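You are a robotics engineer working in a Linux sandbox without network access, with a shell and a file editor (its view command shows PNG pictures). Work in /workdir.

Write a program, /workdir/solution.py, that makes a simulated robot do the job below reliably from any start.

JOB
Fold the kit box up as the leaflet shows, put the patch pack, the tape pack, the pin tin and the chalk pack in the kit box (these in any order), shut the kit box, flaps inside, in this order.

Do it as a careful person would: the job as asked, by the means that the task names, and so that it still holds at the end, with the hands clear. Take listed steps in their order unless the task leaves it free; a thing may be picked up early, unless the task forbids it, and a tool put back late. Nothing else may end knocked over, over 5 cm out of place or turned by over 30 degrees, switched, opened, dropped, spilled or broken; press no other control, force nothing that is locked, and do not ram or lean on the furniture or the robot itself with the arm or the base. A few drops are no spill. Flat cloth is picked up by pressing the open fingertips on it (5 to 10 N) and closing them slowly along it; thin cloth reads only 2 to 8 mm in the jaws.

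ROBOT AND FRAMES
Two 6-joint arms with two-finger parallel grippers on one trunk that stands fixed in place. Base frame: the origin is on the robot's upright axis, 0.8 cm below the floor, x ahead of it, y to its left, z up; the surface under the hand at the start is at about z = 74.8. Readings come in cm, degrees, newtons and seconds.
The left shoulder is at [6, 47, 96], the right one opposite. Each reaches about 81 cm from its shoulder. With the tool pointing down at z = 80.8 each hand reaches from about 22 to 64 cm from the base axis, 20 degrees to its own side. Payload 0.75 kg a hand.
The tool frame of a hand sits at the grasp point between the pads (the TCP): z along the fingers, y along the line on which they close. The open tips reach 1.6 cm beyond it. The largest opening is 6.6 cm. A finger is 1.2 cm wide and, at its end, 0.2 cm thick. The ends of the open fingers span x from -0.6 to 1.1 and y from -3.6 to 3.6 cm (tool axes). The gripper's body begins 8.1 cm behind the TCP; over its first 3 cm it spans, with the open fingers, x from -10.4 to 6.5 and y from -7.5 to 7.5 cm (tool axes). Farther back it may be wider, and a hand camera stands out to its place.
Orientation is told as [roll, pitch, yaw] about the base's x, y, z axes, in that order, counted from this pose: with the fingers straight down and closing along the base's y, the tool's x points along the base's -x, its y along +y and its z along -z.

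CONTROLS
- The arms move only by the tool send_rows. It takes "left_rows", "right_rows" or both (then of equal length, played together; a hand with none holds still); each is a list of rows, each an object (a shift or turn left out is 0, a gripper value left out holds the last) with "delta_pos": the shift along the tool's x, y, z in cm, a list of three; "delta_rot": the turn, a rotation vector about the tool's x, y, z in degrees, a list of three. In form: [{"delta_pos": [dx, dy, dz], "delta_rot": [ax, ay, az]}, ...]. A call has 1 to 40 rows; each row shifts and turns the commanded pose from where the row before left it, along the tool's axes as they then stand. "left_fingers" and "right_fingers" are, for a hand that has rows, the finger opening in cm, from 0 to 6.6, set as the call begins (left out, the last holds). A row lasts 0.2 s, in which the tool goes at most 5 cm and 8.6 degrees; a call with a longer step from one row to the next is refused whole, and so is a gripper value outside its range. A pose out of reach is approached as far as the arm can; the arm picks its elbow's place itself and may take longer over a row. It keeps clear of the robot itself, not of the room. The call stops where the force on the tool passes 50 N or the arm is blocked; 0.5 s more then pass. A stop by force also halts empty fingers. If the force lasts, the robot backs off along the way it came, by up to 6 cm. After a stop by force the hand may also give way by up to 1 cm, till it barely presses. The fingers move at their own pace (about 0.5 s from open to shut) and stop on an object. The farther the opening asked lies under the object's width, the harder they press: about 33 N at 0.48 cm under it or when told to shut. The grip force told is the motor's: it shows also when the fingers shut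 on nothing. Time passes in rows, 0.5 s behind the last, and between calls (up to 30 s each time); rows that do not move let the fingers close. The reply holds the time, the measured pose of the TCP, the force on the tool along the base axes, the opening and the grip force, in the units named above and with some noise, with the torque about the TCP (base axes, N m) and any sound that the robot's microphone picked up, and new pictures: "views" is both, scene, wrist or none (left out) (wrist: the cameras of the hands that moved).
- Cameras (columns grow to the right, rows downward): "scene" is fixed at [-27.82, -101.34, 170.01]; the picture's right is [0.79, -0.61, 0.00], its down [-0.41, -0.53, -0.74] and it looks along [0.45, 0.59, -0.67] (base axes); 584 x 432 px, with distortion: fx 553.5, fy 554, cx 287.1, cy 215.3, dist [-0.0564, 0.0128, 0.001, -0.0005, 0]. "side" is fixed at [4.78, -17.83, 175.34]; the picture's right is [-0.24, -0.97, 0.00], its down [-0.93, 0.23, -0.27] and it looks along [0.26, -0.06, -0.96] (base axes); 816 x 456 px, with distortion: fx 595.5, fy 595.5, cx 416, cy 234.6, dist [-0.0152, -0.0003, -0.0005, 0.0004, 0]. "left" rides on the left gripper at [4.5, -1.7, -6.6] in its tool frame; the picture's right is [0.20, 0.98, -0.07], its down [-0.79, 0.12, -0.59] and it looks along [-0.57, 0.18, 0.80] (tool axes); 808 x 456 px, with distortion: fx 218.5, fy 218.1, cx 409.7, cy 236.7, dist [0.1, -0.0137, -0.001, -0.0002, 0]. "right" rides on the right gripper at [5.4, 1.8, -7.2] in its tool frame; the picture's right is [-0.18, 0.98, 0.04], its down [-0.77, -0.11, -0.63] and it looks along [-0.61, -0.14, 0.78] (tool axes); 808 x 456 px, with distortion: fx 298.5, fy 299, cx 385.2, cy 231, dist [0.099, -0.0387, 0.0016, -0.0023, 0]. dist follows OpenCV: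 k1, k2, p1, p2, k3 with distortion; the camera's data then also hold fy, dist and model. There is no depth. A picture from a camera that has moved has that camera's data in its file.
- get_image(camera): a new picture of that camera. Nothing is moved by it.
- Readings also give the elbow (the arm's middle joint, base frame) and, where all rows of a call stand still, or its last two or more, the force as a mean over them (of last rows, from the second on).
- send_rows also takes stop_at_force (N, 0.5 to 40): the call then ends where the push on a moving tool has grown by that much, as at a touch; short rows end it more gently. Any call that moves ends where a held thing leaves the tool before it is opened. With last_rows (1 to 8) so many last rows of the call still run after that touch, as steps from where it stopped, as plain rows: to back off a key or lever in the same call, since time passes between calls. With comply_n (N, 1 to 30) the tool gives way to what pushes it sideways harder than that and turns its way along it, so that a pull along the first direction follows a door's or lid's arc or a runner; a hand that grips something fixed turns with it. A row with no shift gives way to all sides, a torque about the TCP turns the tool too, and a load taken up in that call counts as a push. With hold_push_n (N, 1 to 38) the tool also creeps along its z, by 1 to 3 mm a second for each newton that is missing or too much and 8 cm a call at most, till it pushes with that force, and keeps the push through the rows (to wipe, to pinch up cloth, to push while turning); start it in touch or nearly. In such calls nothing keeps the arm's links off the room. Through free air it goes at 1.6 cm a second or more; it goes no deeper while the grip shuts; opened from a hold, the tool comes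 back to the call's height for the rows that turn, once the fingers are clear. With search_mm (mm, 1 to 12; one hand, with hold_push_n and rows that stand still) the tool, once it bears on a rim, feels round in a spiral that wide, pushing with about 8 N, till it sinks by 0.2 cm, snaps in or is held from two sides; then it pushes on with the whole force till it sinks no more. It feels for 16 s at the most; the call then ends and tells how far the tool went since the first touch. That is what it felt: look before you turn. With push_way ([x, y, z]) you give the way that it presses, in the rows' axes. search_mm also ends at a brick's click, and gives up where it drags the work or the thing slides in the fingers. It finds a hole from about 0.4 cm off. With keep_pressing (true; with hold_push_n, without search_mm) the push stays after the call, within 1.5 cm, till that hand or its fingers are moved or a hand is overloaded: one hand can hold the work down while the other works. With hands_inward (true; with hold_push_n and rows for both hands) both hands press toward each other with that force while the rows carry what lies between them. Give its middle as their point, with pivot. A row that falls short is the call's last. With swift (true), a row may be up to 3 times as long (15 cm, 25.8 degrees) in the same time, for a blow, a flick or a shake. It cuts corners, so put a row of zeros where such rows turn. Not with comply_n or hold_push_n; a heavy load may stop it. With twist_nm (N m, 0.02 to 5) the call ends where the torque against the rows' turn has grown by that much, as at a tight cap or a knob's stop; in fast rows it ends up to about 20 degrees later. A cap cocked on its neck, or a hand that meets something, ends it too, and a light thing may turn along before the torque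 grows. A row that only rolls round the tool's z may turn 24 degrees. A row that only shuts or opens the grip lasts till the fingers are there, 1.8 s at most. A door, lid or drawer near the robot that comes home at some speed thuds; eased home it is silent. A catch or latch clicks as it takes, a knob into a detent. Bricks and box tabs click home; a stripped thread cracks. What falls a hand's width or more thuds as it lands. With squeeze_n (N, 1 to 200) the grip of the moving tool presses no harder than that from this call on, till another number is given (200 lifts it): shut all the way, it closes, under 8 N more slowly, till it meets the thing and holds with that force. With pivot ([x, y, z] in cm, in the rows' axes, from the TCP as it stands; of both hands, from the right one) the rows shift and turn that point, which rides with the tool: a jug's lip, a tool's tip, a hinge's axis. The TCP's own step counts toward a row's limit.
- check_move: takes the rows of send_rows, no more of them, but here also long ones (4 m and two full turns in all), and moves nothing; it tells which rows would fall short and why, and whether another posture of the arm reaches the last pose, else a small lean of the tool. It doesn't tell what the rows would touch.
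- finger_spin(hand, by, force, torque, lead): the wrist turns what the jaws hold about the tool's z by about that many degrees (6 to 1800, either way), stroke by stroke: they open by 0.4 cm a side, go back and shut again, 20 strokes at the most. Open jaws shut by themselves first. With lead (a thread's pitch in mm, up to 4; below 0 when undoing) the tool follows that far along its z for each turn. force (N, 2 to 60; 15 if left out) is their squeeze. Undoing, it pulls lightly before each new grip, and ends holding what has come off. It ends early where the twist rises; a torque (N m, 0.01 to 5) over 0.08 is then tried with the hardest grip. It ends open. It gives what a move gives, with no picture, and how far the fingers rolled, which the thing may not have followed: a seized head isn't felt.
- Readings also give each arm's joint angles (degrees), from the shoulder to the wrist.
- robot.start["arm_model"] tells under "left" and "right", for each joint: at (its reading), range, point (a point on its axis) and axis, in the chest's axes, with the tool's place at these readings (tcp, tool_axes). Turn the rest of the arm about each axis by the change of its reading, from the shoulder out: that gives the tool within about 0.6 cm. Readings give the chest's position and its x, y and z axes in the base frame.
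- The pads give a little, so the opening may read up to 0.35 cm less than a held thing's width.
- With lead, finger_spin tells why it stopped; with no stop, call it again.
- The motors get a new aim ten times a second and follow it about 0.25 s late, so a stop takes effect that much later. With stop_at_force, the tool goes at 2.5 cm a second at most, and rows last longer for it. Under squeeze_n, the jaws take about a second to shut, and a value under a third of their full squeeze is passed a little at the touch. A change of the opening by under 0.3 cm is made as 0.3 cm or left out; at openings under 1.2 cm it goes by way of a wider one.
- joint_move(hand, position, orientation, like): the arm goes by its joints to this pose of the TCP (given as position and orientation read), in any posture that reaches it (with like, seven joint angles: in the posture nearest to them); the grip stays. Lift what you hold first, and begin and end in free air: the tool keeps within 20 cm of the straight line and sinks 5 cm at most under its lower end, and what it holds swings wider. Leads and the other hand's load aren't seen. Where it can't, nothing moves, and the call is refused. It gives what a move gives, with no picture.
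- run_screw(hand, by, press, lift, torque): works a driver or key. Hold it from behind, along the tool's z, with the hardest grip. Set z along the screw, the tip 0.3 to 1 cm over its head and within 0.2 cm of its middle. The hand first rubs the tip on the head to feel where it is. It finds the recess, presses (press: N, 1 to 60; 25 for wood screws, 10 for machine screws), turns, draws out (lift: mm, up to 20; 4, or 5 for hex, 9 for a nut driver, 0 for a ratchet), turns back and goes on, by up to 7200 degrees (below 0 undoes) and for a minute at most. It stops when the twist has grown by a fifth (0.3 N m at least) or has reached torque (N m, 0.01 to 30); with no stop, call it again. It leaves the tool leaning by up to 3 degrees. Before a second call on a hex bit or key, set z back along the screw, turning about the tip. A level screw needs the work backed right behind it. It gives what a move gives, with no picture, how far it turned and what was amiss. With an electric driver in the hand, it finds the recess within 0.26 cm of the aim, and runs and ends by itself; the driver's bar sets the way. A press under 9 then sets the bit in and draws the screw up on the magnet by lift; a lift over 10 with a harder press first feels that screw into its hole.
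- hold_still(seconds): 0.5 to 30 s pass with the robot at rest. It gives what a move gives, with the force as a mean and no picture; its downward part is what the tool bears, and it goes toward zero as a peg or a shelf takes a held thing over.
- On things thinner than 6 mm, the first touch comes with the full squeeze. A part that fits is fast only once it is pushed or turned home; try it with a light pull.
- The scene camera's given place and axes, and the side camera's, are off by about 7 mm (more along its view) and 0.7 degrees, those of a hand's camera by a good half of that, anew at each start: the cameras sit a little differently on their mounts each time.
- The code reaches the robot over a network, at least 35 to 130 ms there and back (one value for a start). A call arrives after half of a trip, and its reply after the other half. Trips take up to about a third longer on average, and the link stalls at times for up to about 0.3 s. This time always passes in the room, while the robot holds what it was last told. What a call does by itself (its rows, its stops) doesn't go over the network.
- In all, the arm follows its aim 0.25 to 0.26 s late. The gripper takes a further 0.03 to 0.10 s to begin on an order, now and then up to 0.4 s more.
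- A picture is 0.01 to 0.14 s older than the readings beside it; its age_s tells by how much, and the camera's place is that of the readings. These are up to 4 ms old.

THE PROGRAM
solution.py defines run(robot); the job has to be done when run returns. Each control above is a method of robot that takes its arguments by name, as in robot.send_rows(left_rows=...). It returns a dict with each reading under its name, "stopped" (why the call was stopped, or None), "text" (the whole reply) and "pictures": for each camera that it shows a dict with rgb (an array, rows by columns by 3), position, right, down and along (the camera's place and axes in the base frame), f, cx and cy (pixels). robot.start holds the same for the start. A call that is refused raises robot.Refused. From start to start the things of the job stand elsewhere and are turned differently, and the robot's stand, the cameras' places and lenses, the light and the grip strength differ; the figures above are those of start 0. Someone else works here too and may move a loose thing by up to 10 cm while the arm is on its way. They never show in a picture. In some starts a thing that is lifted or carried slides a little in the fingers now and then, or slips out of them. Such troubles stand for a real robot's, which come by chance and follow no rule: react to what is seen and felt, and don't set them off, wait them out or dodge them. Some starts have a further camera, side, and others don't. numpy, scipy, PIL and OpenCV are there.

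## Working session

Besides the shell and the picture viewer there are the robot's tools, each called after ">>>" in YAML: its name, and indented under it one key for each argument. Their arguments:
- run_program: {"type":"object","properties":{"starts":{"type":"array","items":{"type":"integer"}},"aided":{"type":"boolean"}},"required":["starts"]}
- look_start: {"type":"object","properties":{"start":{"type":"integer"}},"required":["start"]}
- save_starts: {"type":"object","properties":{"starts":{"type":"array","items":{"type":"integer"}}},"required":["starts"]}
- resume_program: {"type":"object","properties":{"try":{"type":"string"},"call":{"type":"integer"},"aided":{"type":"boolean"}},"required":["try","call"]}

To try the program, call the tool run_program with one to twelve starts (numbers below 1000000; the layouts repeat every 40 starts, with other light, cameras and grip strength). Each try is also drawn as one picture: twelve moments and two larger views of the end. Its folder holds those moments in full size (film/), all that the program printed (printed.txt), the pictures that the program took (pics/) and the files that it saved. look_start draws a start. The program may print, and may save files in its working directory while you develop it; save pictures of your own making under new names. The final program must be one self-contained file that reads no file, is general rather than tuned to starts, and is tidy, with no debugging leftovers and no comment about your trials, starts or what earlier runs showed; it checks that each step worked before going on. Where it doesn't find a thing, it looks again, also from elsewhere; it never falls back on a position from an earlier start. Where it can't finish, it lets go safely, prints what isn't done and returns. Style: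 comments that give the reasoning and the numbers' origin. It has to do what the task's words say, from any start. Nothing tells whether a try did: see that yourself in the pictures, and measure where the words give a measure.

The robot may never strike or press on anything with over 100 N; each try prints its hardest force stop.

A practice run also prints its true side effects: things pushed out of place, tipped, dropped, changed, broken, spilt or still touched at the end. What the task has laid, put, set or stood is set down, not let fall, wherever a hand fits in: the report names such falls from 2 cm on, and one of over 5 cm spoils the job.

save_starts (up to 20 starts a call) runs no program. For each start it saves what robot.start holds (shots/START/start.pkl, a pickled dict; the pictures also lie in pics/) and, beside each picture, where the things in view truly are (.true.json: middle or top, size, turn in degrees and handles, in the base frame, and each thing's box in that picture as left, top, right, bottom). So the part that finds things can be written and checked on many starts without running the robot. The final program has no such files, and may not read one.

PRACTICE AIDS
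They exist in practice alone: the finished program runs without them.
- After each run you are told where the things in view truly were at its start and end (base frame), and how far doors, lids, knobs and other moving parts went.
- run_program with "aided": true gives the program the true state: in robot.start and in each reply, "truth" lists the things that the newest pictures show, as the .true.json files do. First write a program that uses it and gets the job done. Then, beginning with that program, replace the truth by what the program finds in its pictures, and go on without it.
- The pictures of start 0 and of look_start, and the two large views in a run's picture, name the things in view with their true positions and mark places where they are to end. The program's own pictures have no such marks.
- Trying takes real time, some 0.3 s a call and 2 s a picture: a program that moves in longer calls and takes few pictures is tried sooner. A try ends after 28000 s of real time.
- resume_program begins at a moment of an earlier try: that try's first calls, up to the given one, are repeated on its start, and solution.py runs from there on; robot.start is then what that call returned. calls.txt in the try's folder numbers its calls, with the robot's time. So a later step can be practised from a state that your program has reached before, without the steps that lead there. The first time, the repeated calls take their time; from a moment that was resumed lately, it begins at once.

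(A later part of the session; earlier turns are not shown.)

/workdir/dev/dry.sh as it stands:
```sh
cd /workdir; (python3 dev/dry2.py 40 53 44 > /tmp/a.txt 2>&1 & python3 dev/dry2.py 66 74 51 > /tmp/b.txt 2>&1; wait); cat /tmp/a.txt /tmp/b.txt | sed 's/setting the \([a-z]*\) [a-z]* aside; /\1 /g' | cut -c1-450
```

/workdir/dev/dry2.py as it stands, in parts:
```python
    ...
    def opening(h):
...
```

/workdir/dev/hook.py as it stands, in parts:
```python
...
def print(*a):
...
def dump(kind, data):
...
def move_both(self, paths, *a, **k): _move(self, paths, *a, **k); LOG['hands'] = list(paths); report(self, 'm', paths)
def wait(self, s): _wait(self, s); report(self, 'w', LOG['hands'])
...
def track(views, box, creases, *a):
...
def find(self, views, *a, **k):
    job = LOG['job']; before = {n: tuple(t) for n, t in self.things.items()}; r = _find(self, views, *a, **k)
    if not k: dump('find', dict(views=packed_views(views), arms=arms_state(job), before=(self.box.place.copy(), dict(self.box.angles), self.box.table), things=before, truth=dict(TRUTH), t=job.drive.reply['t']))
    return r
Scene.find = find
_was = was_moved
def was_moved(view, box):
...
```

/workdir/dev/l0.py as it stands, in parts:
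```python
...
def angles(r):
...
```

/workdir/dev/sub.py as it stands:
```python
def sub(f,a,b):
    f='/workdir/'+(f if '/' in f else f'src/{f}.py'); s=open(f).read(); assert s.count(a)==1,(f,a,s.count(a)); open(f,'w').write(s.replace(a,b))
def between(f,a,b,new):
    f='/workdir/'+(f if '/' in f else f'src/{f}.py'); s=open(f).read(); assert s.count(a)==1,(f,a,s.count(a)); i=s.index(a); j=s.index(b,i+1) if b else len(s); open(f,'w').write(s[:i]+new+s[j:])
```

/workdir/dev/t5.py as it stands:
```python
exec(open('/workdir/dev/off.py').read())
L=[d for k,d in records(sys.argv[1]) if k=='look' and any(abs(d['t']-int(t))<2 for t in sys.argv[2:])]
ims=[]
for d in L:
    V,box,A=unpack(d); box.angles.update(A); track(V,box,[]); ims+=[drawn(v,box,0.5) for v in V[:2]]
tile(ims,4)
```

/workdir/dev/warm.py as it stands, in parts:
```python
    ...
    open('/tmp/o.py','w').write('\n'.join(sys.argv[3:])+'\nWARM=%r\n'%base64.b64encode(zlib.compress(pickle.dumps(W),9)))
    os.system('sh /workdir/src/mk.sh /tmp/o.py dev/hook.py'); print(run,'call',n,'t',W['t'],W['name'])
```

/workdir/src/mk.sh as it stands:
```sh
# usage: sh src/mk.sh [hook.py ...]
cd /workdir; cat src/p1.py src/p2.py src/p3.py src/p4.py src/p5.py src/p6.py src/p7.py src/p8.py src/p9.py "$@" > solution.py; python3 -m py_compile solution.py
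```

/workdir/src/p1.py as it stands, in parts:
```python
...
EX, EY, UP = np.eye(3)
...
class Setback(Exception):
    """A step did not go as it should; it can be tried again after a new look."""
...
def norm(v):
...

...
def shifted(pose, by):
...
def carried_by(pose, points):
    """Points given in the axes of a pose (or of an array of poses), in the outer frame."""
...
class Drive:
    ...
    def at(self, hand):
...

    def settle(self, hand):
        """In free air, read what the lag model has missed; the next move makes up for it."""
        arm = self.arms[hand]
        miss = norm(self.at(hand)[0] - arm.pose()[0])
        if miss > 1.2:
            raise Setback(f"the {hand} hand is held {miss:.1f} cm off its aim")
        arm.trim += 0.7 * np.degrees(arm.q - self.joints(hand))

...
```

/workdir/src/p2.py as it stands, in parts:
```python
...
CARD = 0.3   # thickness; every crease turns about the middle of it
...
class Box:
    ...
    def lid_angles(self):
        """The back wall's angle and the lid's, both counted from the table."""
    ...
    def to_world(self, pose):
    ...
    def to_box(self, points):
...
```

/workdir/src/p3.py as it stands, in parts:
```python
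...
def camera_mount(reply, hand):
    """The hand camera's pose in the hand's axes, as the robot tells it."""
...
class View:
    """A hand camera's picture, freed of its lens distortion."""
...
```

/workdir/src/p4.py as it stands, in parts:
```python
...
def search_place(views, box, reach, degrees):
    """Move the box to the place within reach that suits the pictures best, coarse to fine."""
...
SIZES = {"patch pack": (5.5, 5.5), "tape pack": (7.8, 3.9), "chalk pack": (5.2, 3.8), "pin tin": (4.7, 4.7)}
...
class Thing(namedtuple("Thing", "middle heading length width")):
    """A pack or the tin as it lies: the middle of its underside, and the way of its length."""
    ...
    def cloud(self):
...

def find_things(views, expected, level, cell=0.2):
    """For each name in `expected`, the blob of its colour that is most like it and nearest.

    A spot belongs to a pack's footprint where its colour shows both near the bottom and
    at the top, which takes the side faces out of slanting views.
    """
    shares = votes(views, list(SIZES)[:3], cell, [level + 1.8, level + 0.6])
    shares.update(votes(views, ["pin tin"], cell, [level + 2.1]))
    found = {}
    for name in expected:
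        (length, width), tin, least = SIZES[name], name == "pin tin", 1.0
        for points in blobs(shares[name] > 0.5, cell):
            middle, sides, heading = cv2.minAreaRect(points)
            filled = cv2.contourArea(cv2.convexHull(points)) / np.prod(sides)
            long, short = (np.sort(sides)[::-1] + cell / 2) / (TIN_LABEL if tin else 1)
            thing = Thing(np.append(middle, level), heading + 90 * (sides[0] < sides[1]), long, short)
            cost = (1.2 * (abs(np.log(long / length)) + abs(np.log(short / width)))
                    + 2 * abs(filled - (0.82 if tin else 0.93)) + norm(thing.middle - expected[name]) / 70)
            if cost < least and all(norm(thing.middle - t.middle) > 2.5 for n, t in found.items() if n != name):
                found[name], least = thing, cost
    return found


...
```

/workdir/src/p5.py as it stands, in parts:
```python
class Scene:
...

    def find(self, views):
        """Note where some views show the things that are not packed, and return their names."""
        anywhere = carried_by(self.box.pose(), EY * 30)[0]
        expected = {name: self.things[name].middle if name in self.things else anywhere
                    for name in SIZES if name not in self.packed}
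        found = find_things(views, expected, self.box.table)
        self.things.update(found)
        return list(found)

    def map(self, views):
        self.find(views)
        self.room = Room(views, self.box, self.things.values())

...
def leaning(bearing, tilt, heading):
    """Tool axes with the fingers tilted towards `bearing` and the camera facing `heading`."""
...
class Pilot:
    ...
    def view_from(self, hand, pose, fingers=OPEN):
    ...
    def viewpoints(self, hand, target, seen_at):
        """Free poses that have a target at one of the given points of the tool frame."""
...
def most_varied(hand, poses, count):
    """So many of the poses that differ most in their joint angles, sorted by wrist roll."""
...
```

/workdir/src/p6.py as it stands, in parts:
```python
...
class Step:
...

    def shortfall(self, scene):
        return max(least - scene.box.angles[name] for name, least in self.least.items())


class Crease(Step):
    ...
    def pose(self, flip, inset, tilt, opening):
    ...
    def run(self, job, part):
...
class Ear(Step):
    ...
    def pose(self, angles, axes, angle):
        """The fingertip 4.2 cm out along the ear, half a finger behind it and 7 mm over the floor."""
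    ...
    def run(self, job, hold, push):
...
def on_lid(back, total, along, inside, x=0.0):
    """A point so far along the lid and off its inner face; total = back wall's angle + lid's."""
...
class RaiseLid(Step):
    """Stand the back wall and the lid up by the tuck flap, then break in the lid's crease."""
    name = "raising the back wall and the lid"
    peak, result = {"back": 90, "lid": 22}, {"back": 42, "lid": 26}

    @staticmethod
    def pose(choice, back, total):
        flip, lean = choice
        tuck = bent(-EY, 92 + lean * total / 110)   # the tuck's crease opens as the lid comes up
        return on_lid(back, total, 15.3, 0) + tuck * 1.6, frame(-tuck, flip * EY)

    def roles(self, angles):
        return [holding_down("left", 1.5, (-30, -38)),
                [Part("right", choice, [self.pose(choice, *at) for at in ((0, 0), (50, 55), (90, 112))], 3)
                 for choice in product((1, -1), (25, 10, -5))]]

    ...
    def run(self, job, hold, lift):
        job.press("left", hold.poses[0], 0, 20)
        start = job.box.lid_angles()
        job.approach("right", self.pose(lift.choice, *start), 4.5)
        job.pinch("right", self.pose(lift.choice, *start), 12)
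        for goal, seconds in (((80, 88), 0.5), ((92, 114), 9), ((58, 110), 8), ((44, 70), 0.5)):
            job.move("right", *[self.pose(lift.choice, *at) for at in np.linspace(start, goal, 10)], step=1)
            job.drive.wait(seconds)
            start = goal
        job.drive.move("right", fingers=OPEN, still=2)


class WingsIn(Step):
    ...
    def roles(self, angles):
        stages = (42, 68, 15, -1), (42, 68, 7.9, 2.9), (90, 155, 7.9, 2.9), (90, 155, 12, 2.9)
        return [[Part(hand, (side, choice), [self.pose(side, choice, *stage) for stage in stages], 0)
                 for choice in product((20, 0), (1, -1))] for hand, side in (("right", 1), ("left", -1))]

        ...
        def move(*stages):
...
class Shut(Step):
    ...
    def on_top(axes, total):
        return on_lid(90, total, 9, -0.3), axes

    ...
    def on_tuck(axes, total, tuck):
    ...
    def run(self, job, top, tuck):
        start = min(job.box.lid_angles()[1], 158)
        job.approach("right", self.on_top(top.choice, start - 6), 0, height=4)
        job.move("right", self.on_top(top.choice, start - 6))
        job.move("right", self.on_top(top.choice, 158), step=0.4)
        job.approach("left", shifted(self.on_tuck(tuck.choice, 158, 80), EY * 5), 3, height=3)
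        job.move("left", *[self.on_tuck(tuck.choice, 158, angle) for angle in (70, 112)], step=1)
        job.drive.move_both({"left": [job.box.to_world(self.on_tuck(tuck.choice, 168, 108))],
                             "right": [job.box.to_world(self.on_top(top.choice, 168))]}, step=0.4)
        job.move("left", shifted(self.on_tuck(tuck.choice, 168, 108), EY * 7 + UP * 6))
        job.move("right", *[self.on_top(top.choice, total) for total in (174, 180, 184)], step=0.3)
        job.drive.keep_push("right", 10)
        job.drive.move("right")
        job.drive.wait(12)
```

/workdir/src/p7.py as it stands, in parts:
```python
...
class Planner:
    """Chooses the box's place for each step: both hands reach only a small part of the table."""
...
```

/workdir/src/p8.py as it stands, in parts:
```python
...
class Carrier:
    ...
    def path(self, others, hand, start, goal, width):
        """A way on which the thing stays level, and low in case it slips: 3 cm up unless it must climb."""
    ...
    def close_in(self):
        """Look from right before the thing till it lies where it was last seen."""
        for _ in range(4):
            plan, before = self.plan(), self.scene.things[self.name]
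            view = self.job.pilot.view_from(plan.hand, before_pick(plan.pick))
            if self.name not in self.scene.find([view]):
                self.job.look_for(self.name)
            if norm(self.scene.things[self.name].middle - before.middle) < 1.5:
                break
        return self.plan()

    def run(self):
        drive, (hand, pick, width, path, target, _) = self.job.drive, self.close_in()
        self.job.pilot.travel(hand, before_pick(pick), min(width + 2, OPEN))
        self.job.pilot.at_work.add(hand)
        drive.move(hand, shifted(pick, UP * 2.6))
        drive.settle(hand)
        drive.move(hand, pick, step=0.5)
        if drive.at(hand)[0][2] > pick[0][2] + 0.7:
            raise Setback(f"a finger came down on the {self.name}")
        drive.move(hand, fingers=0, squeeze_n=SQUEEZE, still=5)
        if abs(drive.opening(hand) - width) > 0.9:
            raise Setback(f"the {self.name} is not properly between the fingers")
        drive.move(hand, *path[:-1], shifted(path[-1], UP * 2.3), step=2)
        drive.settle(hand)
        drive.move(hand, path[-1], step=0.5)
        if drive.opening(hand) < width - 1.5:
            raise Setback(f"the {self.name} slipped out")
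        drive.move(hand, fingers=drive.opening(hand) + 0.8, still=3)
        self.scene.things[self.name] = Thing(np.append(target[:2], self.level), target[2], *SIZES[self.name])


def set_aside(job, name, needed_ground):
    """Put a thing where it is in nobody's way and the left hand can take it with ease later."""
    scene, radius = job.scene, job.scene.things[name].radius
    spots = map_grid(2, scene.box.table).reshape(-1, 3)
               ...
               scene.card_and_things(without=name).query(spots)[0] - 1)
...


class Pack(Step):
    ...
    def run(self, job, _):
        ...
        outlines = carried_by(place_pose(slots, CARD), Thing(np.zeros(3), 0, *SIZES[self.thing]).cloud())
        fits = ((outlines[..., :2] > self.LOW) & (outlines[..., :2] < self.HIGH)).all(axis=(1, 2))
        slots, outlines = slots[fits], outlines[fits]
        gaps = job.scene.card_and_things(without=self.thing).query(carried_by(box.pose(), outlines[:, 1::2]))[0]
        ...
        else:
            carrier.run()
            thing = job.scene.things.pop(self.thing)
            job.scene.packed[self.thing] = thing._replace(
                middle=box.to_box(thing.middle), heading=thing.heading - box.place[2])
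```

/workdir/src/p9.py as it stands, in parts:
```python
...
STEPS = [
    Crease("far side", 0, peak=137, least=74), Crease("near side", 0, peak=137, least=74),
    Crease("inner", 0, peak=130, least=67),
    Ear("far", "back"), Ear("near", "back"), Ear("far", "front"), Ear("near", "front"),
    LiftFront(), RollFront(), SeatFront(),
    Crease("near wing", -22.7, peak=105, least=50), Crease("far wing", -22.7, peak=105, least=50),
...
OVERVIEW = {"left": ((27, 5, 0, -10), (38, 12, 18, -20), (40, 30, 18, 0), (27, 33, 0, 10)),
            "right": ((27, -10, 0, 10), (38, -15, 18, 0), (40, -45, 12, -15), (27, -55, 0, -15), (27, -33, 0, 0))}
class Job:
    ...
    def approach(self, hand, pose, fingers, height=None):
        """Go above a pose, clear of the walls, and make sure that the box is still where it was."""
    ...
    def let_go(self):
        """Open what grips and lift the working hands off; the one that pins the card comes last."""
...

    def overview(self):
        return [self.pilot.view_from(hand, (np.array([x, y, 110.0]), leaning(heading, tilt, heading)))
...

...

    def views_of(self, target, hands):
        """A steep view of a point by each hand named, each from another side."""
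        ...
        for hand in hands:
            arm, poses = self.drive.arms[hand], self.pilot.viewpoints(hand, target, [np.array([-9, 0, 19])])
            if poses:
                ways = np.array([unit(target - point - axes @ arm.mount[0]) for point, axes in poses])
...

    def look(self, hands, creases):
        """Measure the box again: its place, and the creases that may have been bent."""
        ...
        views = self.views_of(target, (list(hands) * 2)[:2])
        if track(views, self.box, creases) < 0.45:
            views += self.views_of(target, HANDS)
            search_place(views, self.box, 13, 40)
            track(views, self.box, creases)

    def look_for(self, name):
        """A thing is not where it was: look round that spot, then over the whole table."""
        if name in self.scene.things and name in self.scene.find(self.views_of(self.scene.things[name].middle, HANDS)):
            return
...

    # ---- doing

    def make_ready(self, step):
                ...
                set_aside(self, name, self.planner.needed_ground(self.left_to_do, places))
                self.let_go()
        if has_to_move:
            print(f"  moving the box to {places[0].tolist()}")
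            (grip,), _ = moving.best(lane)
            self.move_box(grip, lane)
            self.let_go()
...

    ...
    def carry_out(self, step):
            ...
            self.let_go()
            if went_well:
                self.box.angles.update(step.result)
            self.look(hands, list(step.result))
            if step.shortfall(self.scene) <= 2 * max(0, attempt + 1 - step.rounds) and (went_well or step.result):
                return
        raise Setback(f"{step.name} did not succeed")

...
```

View /workdir/pics/m.png

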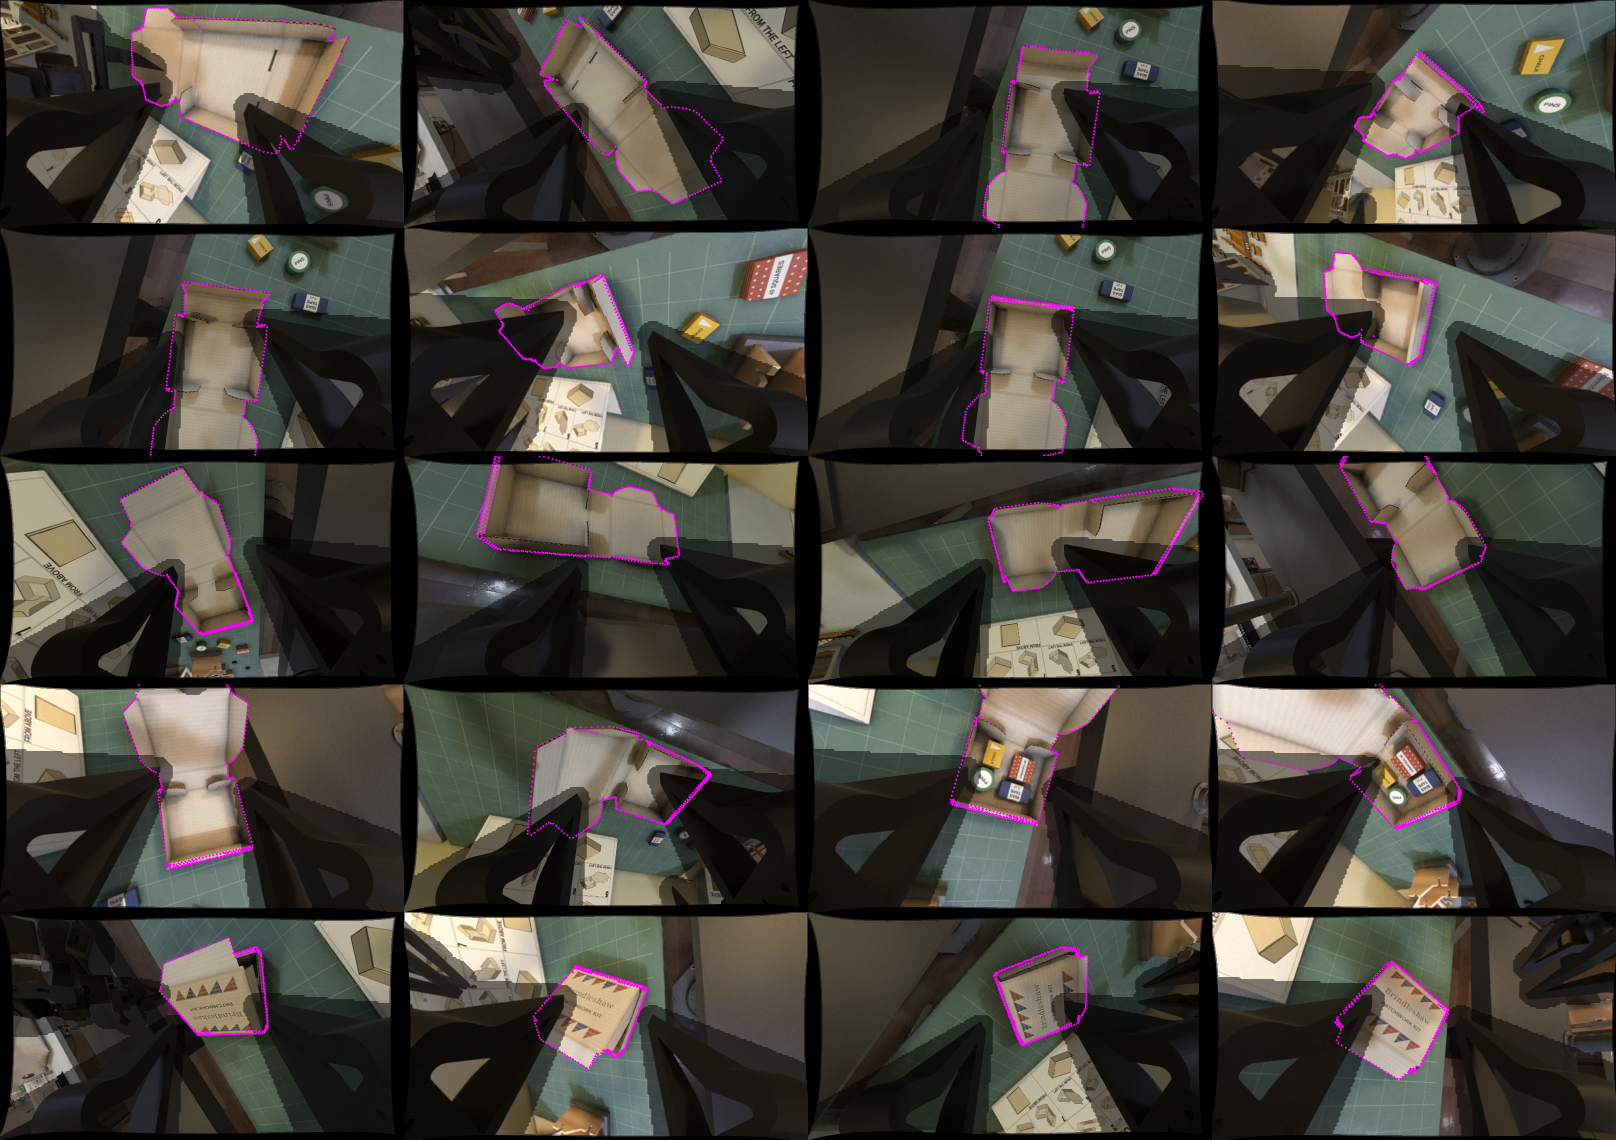

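```bash
cd /workdir && python3 - <<'EOF'
import sys; sys.path.insert(0,'dev')
from sub import *
sub('p1','''    def settle(self, hand):
        """In free air, read what the lag model has missed; the next move makes up for it."""
        arm = self.arms[hand]
        miss = norm(self.at(hand)[0] - arm.pose()[0])
        if miss > 1.2:''','''    def settle(self, hand, most=1.2):
        """Read what the lag model has missed, so that the next move makes up for it."""
        arm = self.arms[hand]
        miss = norm(self.at(hand)[0] - arm.pose()[0])
        if miss > most:''')
sub('p6','''    peak, result = {"back": 90, "lid": 22}, {"back": 42, "lid": 26}''','''    peak, result = {"back": 90, "lid": 22}, {"back": 42, "lid": 28}''')
sub('p6','((0, 0), (50, 55), (90, 112))','((0, 0), (50, 55), (90, 112), (55, 120))')
sub('p6','((58, 110), 8), ((44, 70), 0.5))','((55, 120), 8), ((46, 76), 0.5))')
between('p6','''        start = min(job.box.lid_angles()[1], 158)''','''        job.move("left", shifted(self.on_tuck(tuck.choice, 168, 108)''','''        drive, start = job.drive, min(job.box.lid_angles()[1], 158)
        job.approach("right", self.on_top(top.choice, start - 6), 0, height=4)
        job.move("right", self.on_top(top.choice, start - 6))
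        job.move("right", self.on_top(top.choice, 158), step=0.4)
        job.approach("left", shifted(self.on_tuck(tuck.choice, 158, 45), EY * 4), 3, height=3)
        for angle in (*range(50, 112, 10), 112, 112):   # slowly, so the crease yields before the box slides
            job.move("left", self.on_tuck(tuck.choice, 158, angle), step=1)
            drive.wait(3)
            drive.settle("left", most=2.5)
        drive.move_both({"left": [job.box.to_world(self.on_tuck(tuck.choice, 168, 108))],
                         "right": [job.box.to_world(self.on_top(top.choice, 168))]}, step=0.4)
''')
sub('p6','return on_lid(90, total, 9, -0.3), axes','return on_lid(90, total, 9, -0.2), axes')
s=open('/workdir/src/p6.py').read(); open('/workdir/src/p6.py','w').write(s.replace('7.9, 2.9','7.6, 2.9'))

# things: bounded search, level inside the box
sub('p4','def find_things(views, expected, level, cell=0.2):','def find_things(views, expected, level, within, cell=0.2):')
sub('p4','''            cost = (1.2 * (abs(np.log(long / length)) + abs(np.log(short / width)))
                    + 2 * abs(filled - (0.82 if tin else 0.93)) + norm(thing.middle - expected[name]) / 70)
            if cost < least and all(norm(thing.middle - t.middle) > 2.5 for n, t in found.items() if n != name):
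''','''            away = norm(thing.middle - expected[name])
            cost = (1.2 * (abs(np.log(long / length)) + abs(np.log(short / width)))
                    + 2 * abs(filled - (0.82 if tin else 0.93)) + away / 70)
            free = all(norm(thing.middle - t.middle) > 2.5 for n, t in found.items() if n != name)
            if cost < least and away < within and free:
''')
between('p5','    def find(self, views):','    def map(','''    def find(self, views, name=None, within=np.inf):
        """Note where some views show one thing, or all; returns whether any was seen."""
        anywhere = carried_by(self.box.pose(), EY * 30)[0]
        expected = {n: self.things[n].middle if n in self.things else anywhere for n in SIZES}
        in_box = name is not None and np.abs(self.box.to_box(expected[name])).max() < 8
        found = find_things(views, expected, self.box.table + CARD * in_box, within)
        found = {n: thing for n, thing in found.items() if name in (n, None)}
        self.things.update(found)
        return bool(found)

''')
sub('p8','if self.name not in self.scene.find([view]):','if not self.scene.find([view], self.name, within=12):')
between('p8','''        drive.move(hand, *path[:-1], shifted(path[-1], UP * 2.3), step=2)''','def set_aside','''        try:
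            self.carry(hand, path, width)
        except Setback:
            self.turn_back(hand, [pick, *path[:-1]], width)
            raise
        drive.move(hand, fingers=drive.opening(hand) + 0.8, still=3)
        self.scene.things[self.name] = Thing(np.append(target[:2], self.level), target[2], *SIZES[self.name])

    def carry(self, hand, path, width):
        drive = self.job.drive
        drive.move(hand, *path[:-1], step=2, views="wrist")
        if was_moved(View(drive, hand), self.scene.box):
            raise Setback("the box was moved")
        drive.move(hand, shifted(path[-1], UP * 2.8))
        drive.settle(hand)
        drive.move(hand, path[-1], step=0.5)
        if drive.opening(hand) < width - 1.5:
            raise Setback(f"the {self.name} slipped out")
        if drive.at(hand)[0][2] > path[-1][0][2] + 1:
            raise Setback(f"the {self.name} came down on something")

    def turn_back(self, hand, path, width):
        """Return the thing to where it lay; if it has slipped out, note where to look for it."""
        drive = self.job.drive
        drive.wait(1)
        here = drive.at(hand)[0]
        if drive.opening(hand) < width - 1.5:
            fallen = np.append(here[:2], self.scene.box.table)
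            self.scene.things[self.name] = self.scene.things[self.name]._replace(middle=fallen)
        else:
            nearest = np.argmin([norm(point - here) for point, _ in path])
            drive.move(hand, *path[nearest::-1], step=1)


''')
between('p8','''        else:
            carrier.run()''',None,'''            return
        carrier.run()
        job.let_go()
        job.scene.find(job.look(["left"], []), self.thing, within=4)
        thing = job.scene.things[self.thing]
        thing = thing._replace(middle=box.to_box(thing.middle), heading=thing.heading - box.place[2])
        if self.overhang(thing.cloud()) < 1:
            del job.scene.things[self.thing]
            job.scene.packed[self.thing] = thing


''')
sub('p8','''        fits = ((outlines[..., :2] > self.LOW) & (outlines[..., :2] < self.HIGH)).all(axis=(1, 2))
''','''        fits = self.overhang(outlines) < 0
''')
sub('p8','''    def shortfall(self, scene):
        return 99''','''    def overhang(self, points):
        return np.maximum(self.LOW - points[..., :2], points[..., :2] - self.HIGH).max(axis=(-1, -2))

    def shortfall(self, scene):
        return 99''')
between('p9','    def overview(self):','    def views_of','''    def overview(self, shift=(0, 0, 0)):
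        return [self.pilot.view_from(hand, (np.array([x, y, 110.0]) + shift, leaning(heading, tilt, heading)))
                for hand in HANDS for x, y, tilt, heading in OVERVIEW[hand]]

    def calibrated_views(self):
        """Find the blank and calibrate both arms on it; None if its outline does not fit them all."""
        for arm in self.drive.arms.values():
            arm.offset, arm.mount = np.zeros(6), camera_mount(self.drive.robot.start, arm.hand)
        views = self.overview()
        self.box.place = np.array([38.0, -15, 0])   # middle of the search: the right arm's half of the table
        search_place([view for view in views if view.arm.hand == "right"], self.box, 24, 60)
        calibrate(views, self.box, self.drive.arms.values())
        self.scene.map(views)
        near = UP * np.array([[10], [17], [24]])
        for hand, y, count in (("right", -16, 3), ("right", 2, 7), ("left", 5, 8)):
            poses = self.pilot.viewpoints(hand, carried_by(self.box.pose(), EY * y)[0], near)
            views += [self.pilot.view_from(hand, pose) for pose in most_varied(hand, poses, count)]
        return views if calibrate(views, self.box, self.drive.arms.values()) > 0.55 else None

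    def survey(self):
        """Calibrate, find the things, map the table and plan where to work."""
        views = self.calibrated_views() or self.calibrated_views()
        if not views:
            raise Setback("the flat blank was not found in the pictures")
        self.scene.find(views)
        for name in SIZES:
            if name not in self.scene.things:
                self.look_for(name)
        self.scene.map(views)
        self.planner = Planner(self.scene, STEPS)

''')
sub('p9','''            arm, poses = self.drive.arms[hand], self.pilot.viewpoints(hand, target, [np.array([-9, 0, 19])])
''','''            arm = self.drive.arms[hand]
            above_fingertips = carried_by(arm.mount, np.array([0, -8.5, 27]))   # as the picture has it
            poses = self.pilot.viewpoints(hand, target, above_fingertips)
''')
sub('p9','''            track(views, self.box, creases)

''','''            track(views, self.box, creases)
        return views

''')
between('p9','        if name in self.scene.things and name in self.scene.find','    # ---- doing','''        last = self.scene.things.get(name)
        if last and self.scene.find(self.views_of(last.middle, HANDS), name, within=15):
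            return
        if not any(self.scene.find(self.overview(shift), name) for shift in ((0, 0, 0), (2, 7, -3))):
            raise Setback(f"the {name} is nowhere to be seen")

''')
sub('p9','''            self.let_go()
            if went_well:
                self.box.angles.update(step.result)
            self.look(hands, list(step.result))
''','''            if went_well:
                self.box.angles.update(step.result)
            if self.pilot.at_work or not went_well:
                self.let_go()
                self.look(hands, list(step.result))
''')
sub('dev/hook.py',"    if not k: dump('find', dict(","    print('   find', a, k, r, *[(n[:2], t.middle[:2], round(t.heading), round(t.length, 1), round(t.width, 1), 'd', (t.middle - before[n][0])[:2] if n in before else None) for n, t in self.things.items() if a and n == a[0]])\n    if 1: dump('find', dict(args=(a, k), ")
s=open('/workdir/dev/hook.py').read().replace("round(t.length, 1), round(t.width, 1)","round(float(t.length), 1), round(float(t.width), 1)")
s=s.replace("_was = was_moved","""_cal = calibrate
def calibrate(*a):
    r = _cal(*a); print('   calibrate %.2f' % r); return r
_was = was_moved""")
open('/workdir/dev/hook.py','w').write(s)
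EOF
cat dev/dry2.py | cut -c1-260
```

```text
# kinematic dry run of the whole job on stored surveys
exec(open('/workdir/dev/t2.py').read().split("if __name__")[0]); load2=load
exec(open('/workdir/dev/mock.py').read().split("if __name__")[0])
RealView=View; JOINT_BAND=JOINT_BAND_PER_LOAD=JOINT_GIVE=JOINT_SAG=np.zeros(6)
for st in [int(a) for a in sys.argv[1:]] or ST:
    View=RealView; V,arms,T,box=load2(st); m=Mock(st%40); job=Job(m); job.scene.box.__dict__.update(box.__dict__); job.scene.map(V)
    View=lambda *a:None; was_moved=lambda *a:False; track=lambda *a:1; job.scene.find=lambda *a,**k:list(SIZES)
    job.survey=lambda:setattr(job,'planner',Planner(job.scene,STEPS)); d=job.drive
    d.push=lambda h:-d.arms[h].force[2]/0.7
    def opening(h):
        w=d.reply[h+'_opening']; f=sys._getframe(1)
        while f and f.f_code.co_name=='<listcomp>': f=f.f_back
        if w<0.3 and f.f_code.co_name=='lever': return 6.2
        if w<0.3 and 'width' in f.f_locals: return f.f_locals['width']
        return w
    d.opening=opening; t0=time.time(); out=[]; pr=print; print=lambda *a:out.append(' '.join(map(str,a)))
    try: job.run()
    except Setback as e: print('  FAIL',e)
    print=pr; print(st,m.n,'calls',int(m.t),'s cpu',int(time.time()-t0)); print('  ',''.join(o.strip()+'; ' if o.startswith(' ') else '<'+''.join(x[:2] for x in o.split()[-2:])+'>' for o in out if 'moving the box' not in o))
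```

```bash
cd /workdir && python3 - <<'EOF'
import sys; sys.path.insert(0,'dev')
from sub import *
sub('p9','''        views = self.overview()
        self.box.place''','''        self.scene.room, self.scene.things = None, {}
        views = self.overview()
        self.box.place''')
EOF
sh dev/dry.sh 2>&1 | tail -12 | sed 's/sunk -*0.0; //g' | cut -c1-250
printf 'USE_TRUTH=True\nVERBOSE=("ing",)\n' > /tmp/o.py; sh src/mk.sh /tmp/o.py dev/hook.py
```

```text
40 633 calls 1323 s cpu 29
   <fasi><nesi><thin>pin tape chalk patch <baea><baea><frea><frea><frwa><frwa><frwa><newi><fawi><thtu><thli><tapa><piti><papa><chpa><wiin><thli>
53 574 calls 1210 s cpu 23
   <fasi>pin <nesi><thin><baea><baea><frea><frea><frwa><frwa><frwa><newi><fawi><thtu><thli><tapa><piti><papa><chpa><wiin><thli>
44 567 calls 1196 s cpu 25
   <fasi>tape <nesi><thin><baea>patch pin <baea><frea><frea><frwa><frwa><frwa><newi><fawi><thtu><thli><tapa><piti><papa><chpa><wiin><thli>
66 568 calls 1189 s cpu 23
   <fasi><nesi><thin><baea>patch <baea><frea>tape <frea><frwa><frwa><frwa><newi><fawi><thtu><thli><tapa><piti><papa><chpa><wiin><thli>
74 572 calls 1207 s cpu 24
   <fasi><nesi><thin><baea>tape patch <baea><frea><frea><frwa><frwa><frwa><newi><fawi><thtu><thli><tapa><piti><papa><chpa><wiin><thli>
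51 593 calls 1273 s cpu 26
   <fasi>patch chalk <nesi><thin><baea><baea><frea><frea><frwa><frwa><frwa><newi><fawi><thtu><thli>pin <tapa><piti><papa><chpa><wiin><thli>
```

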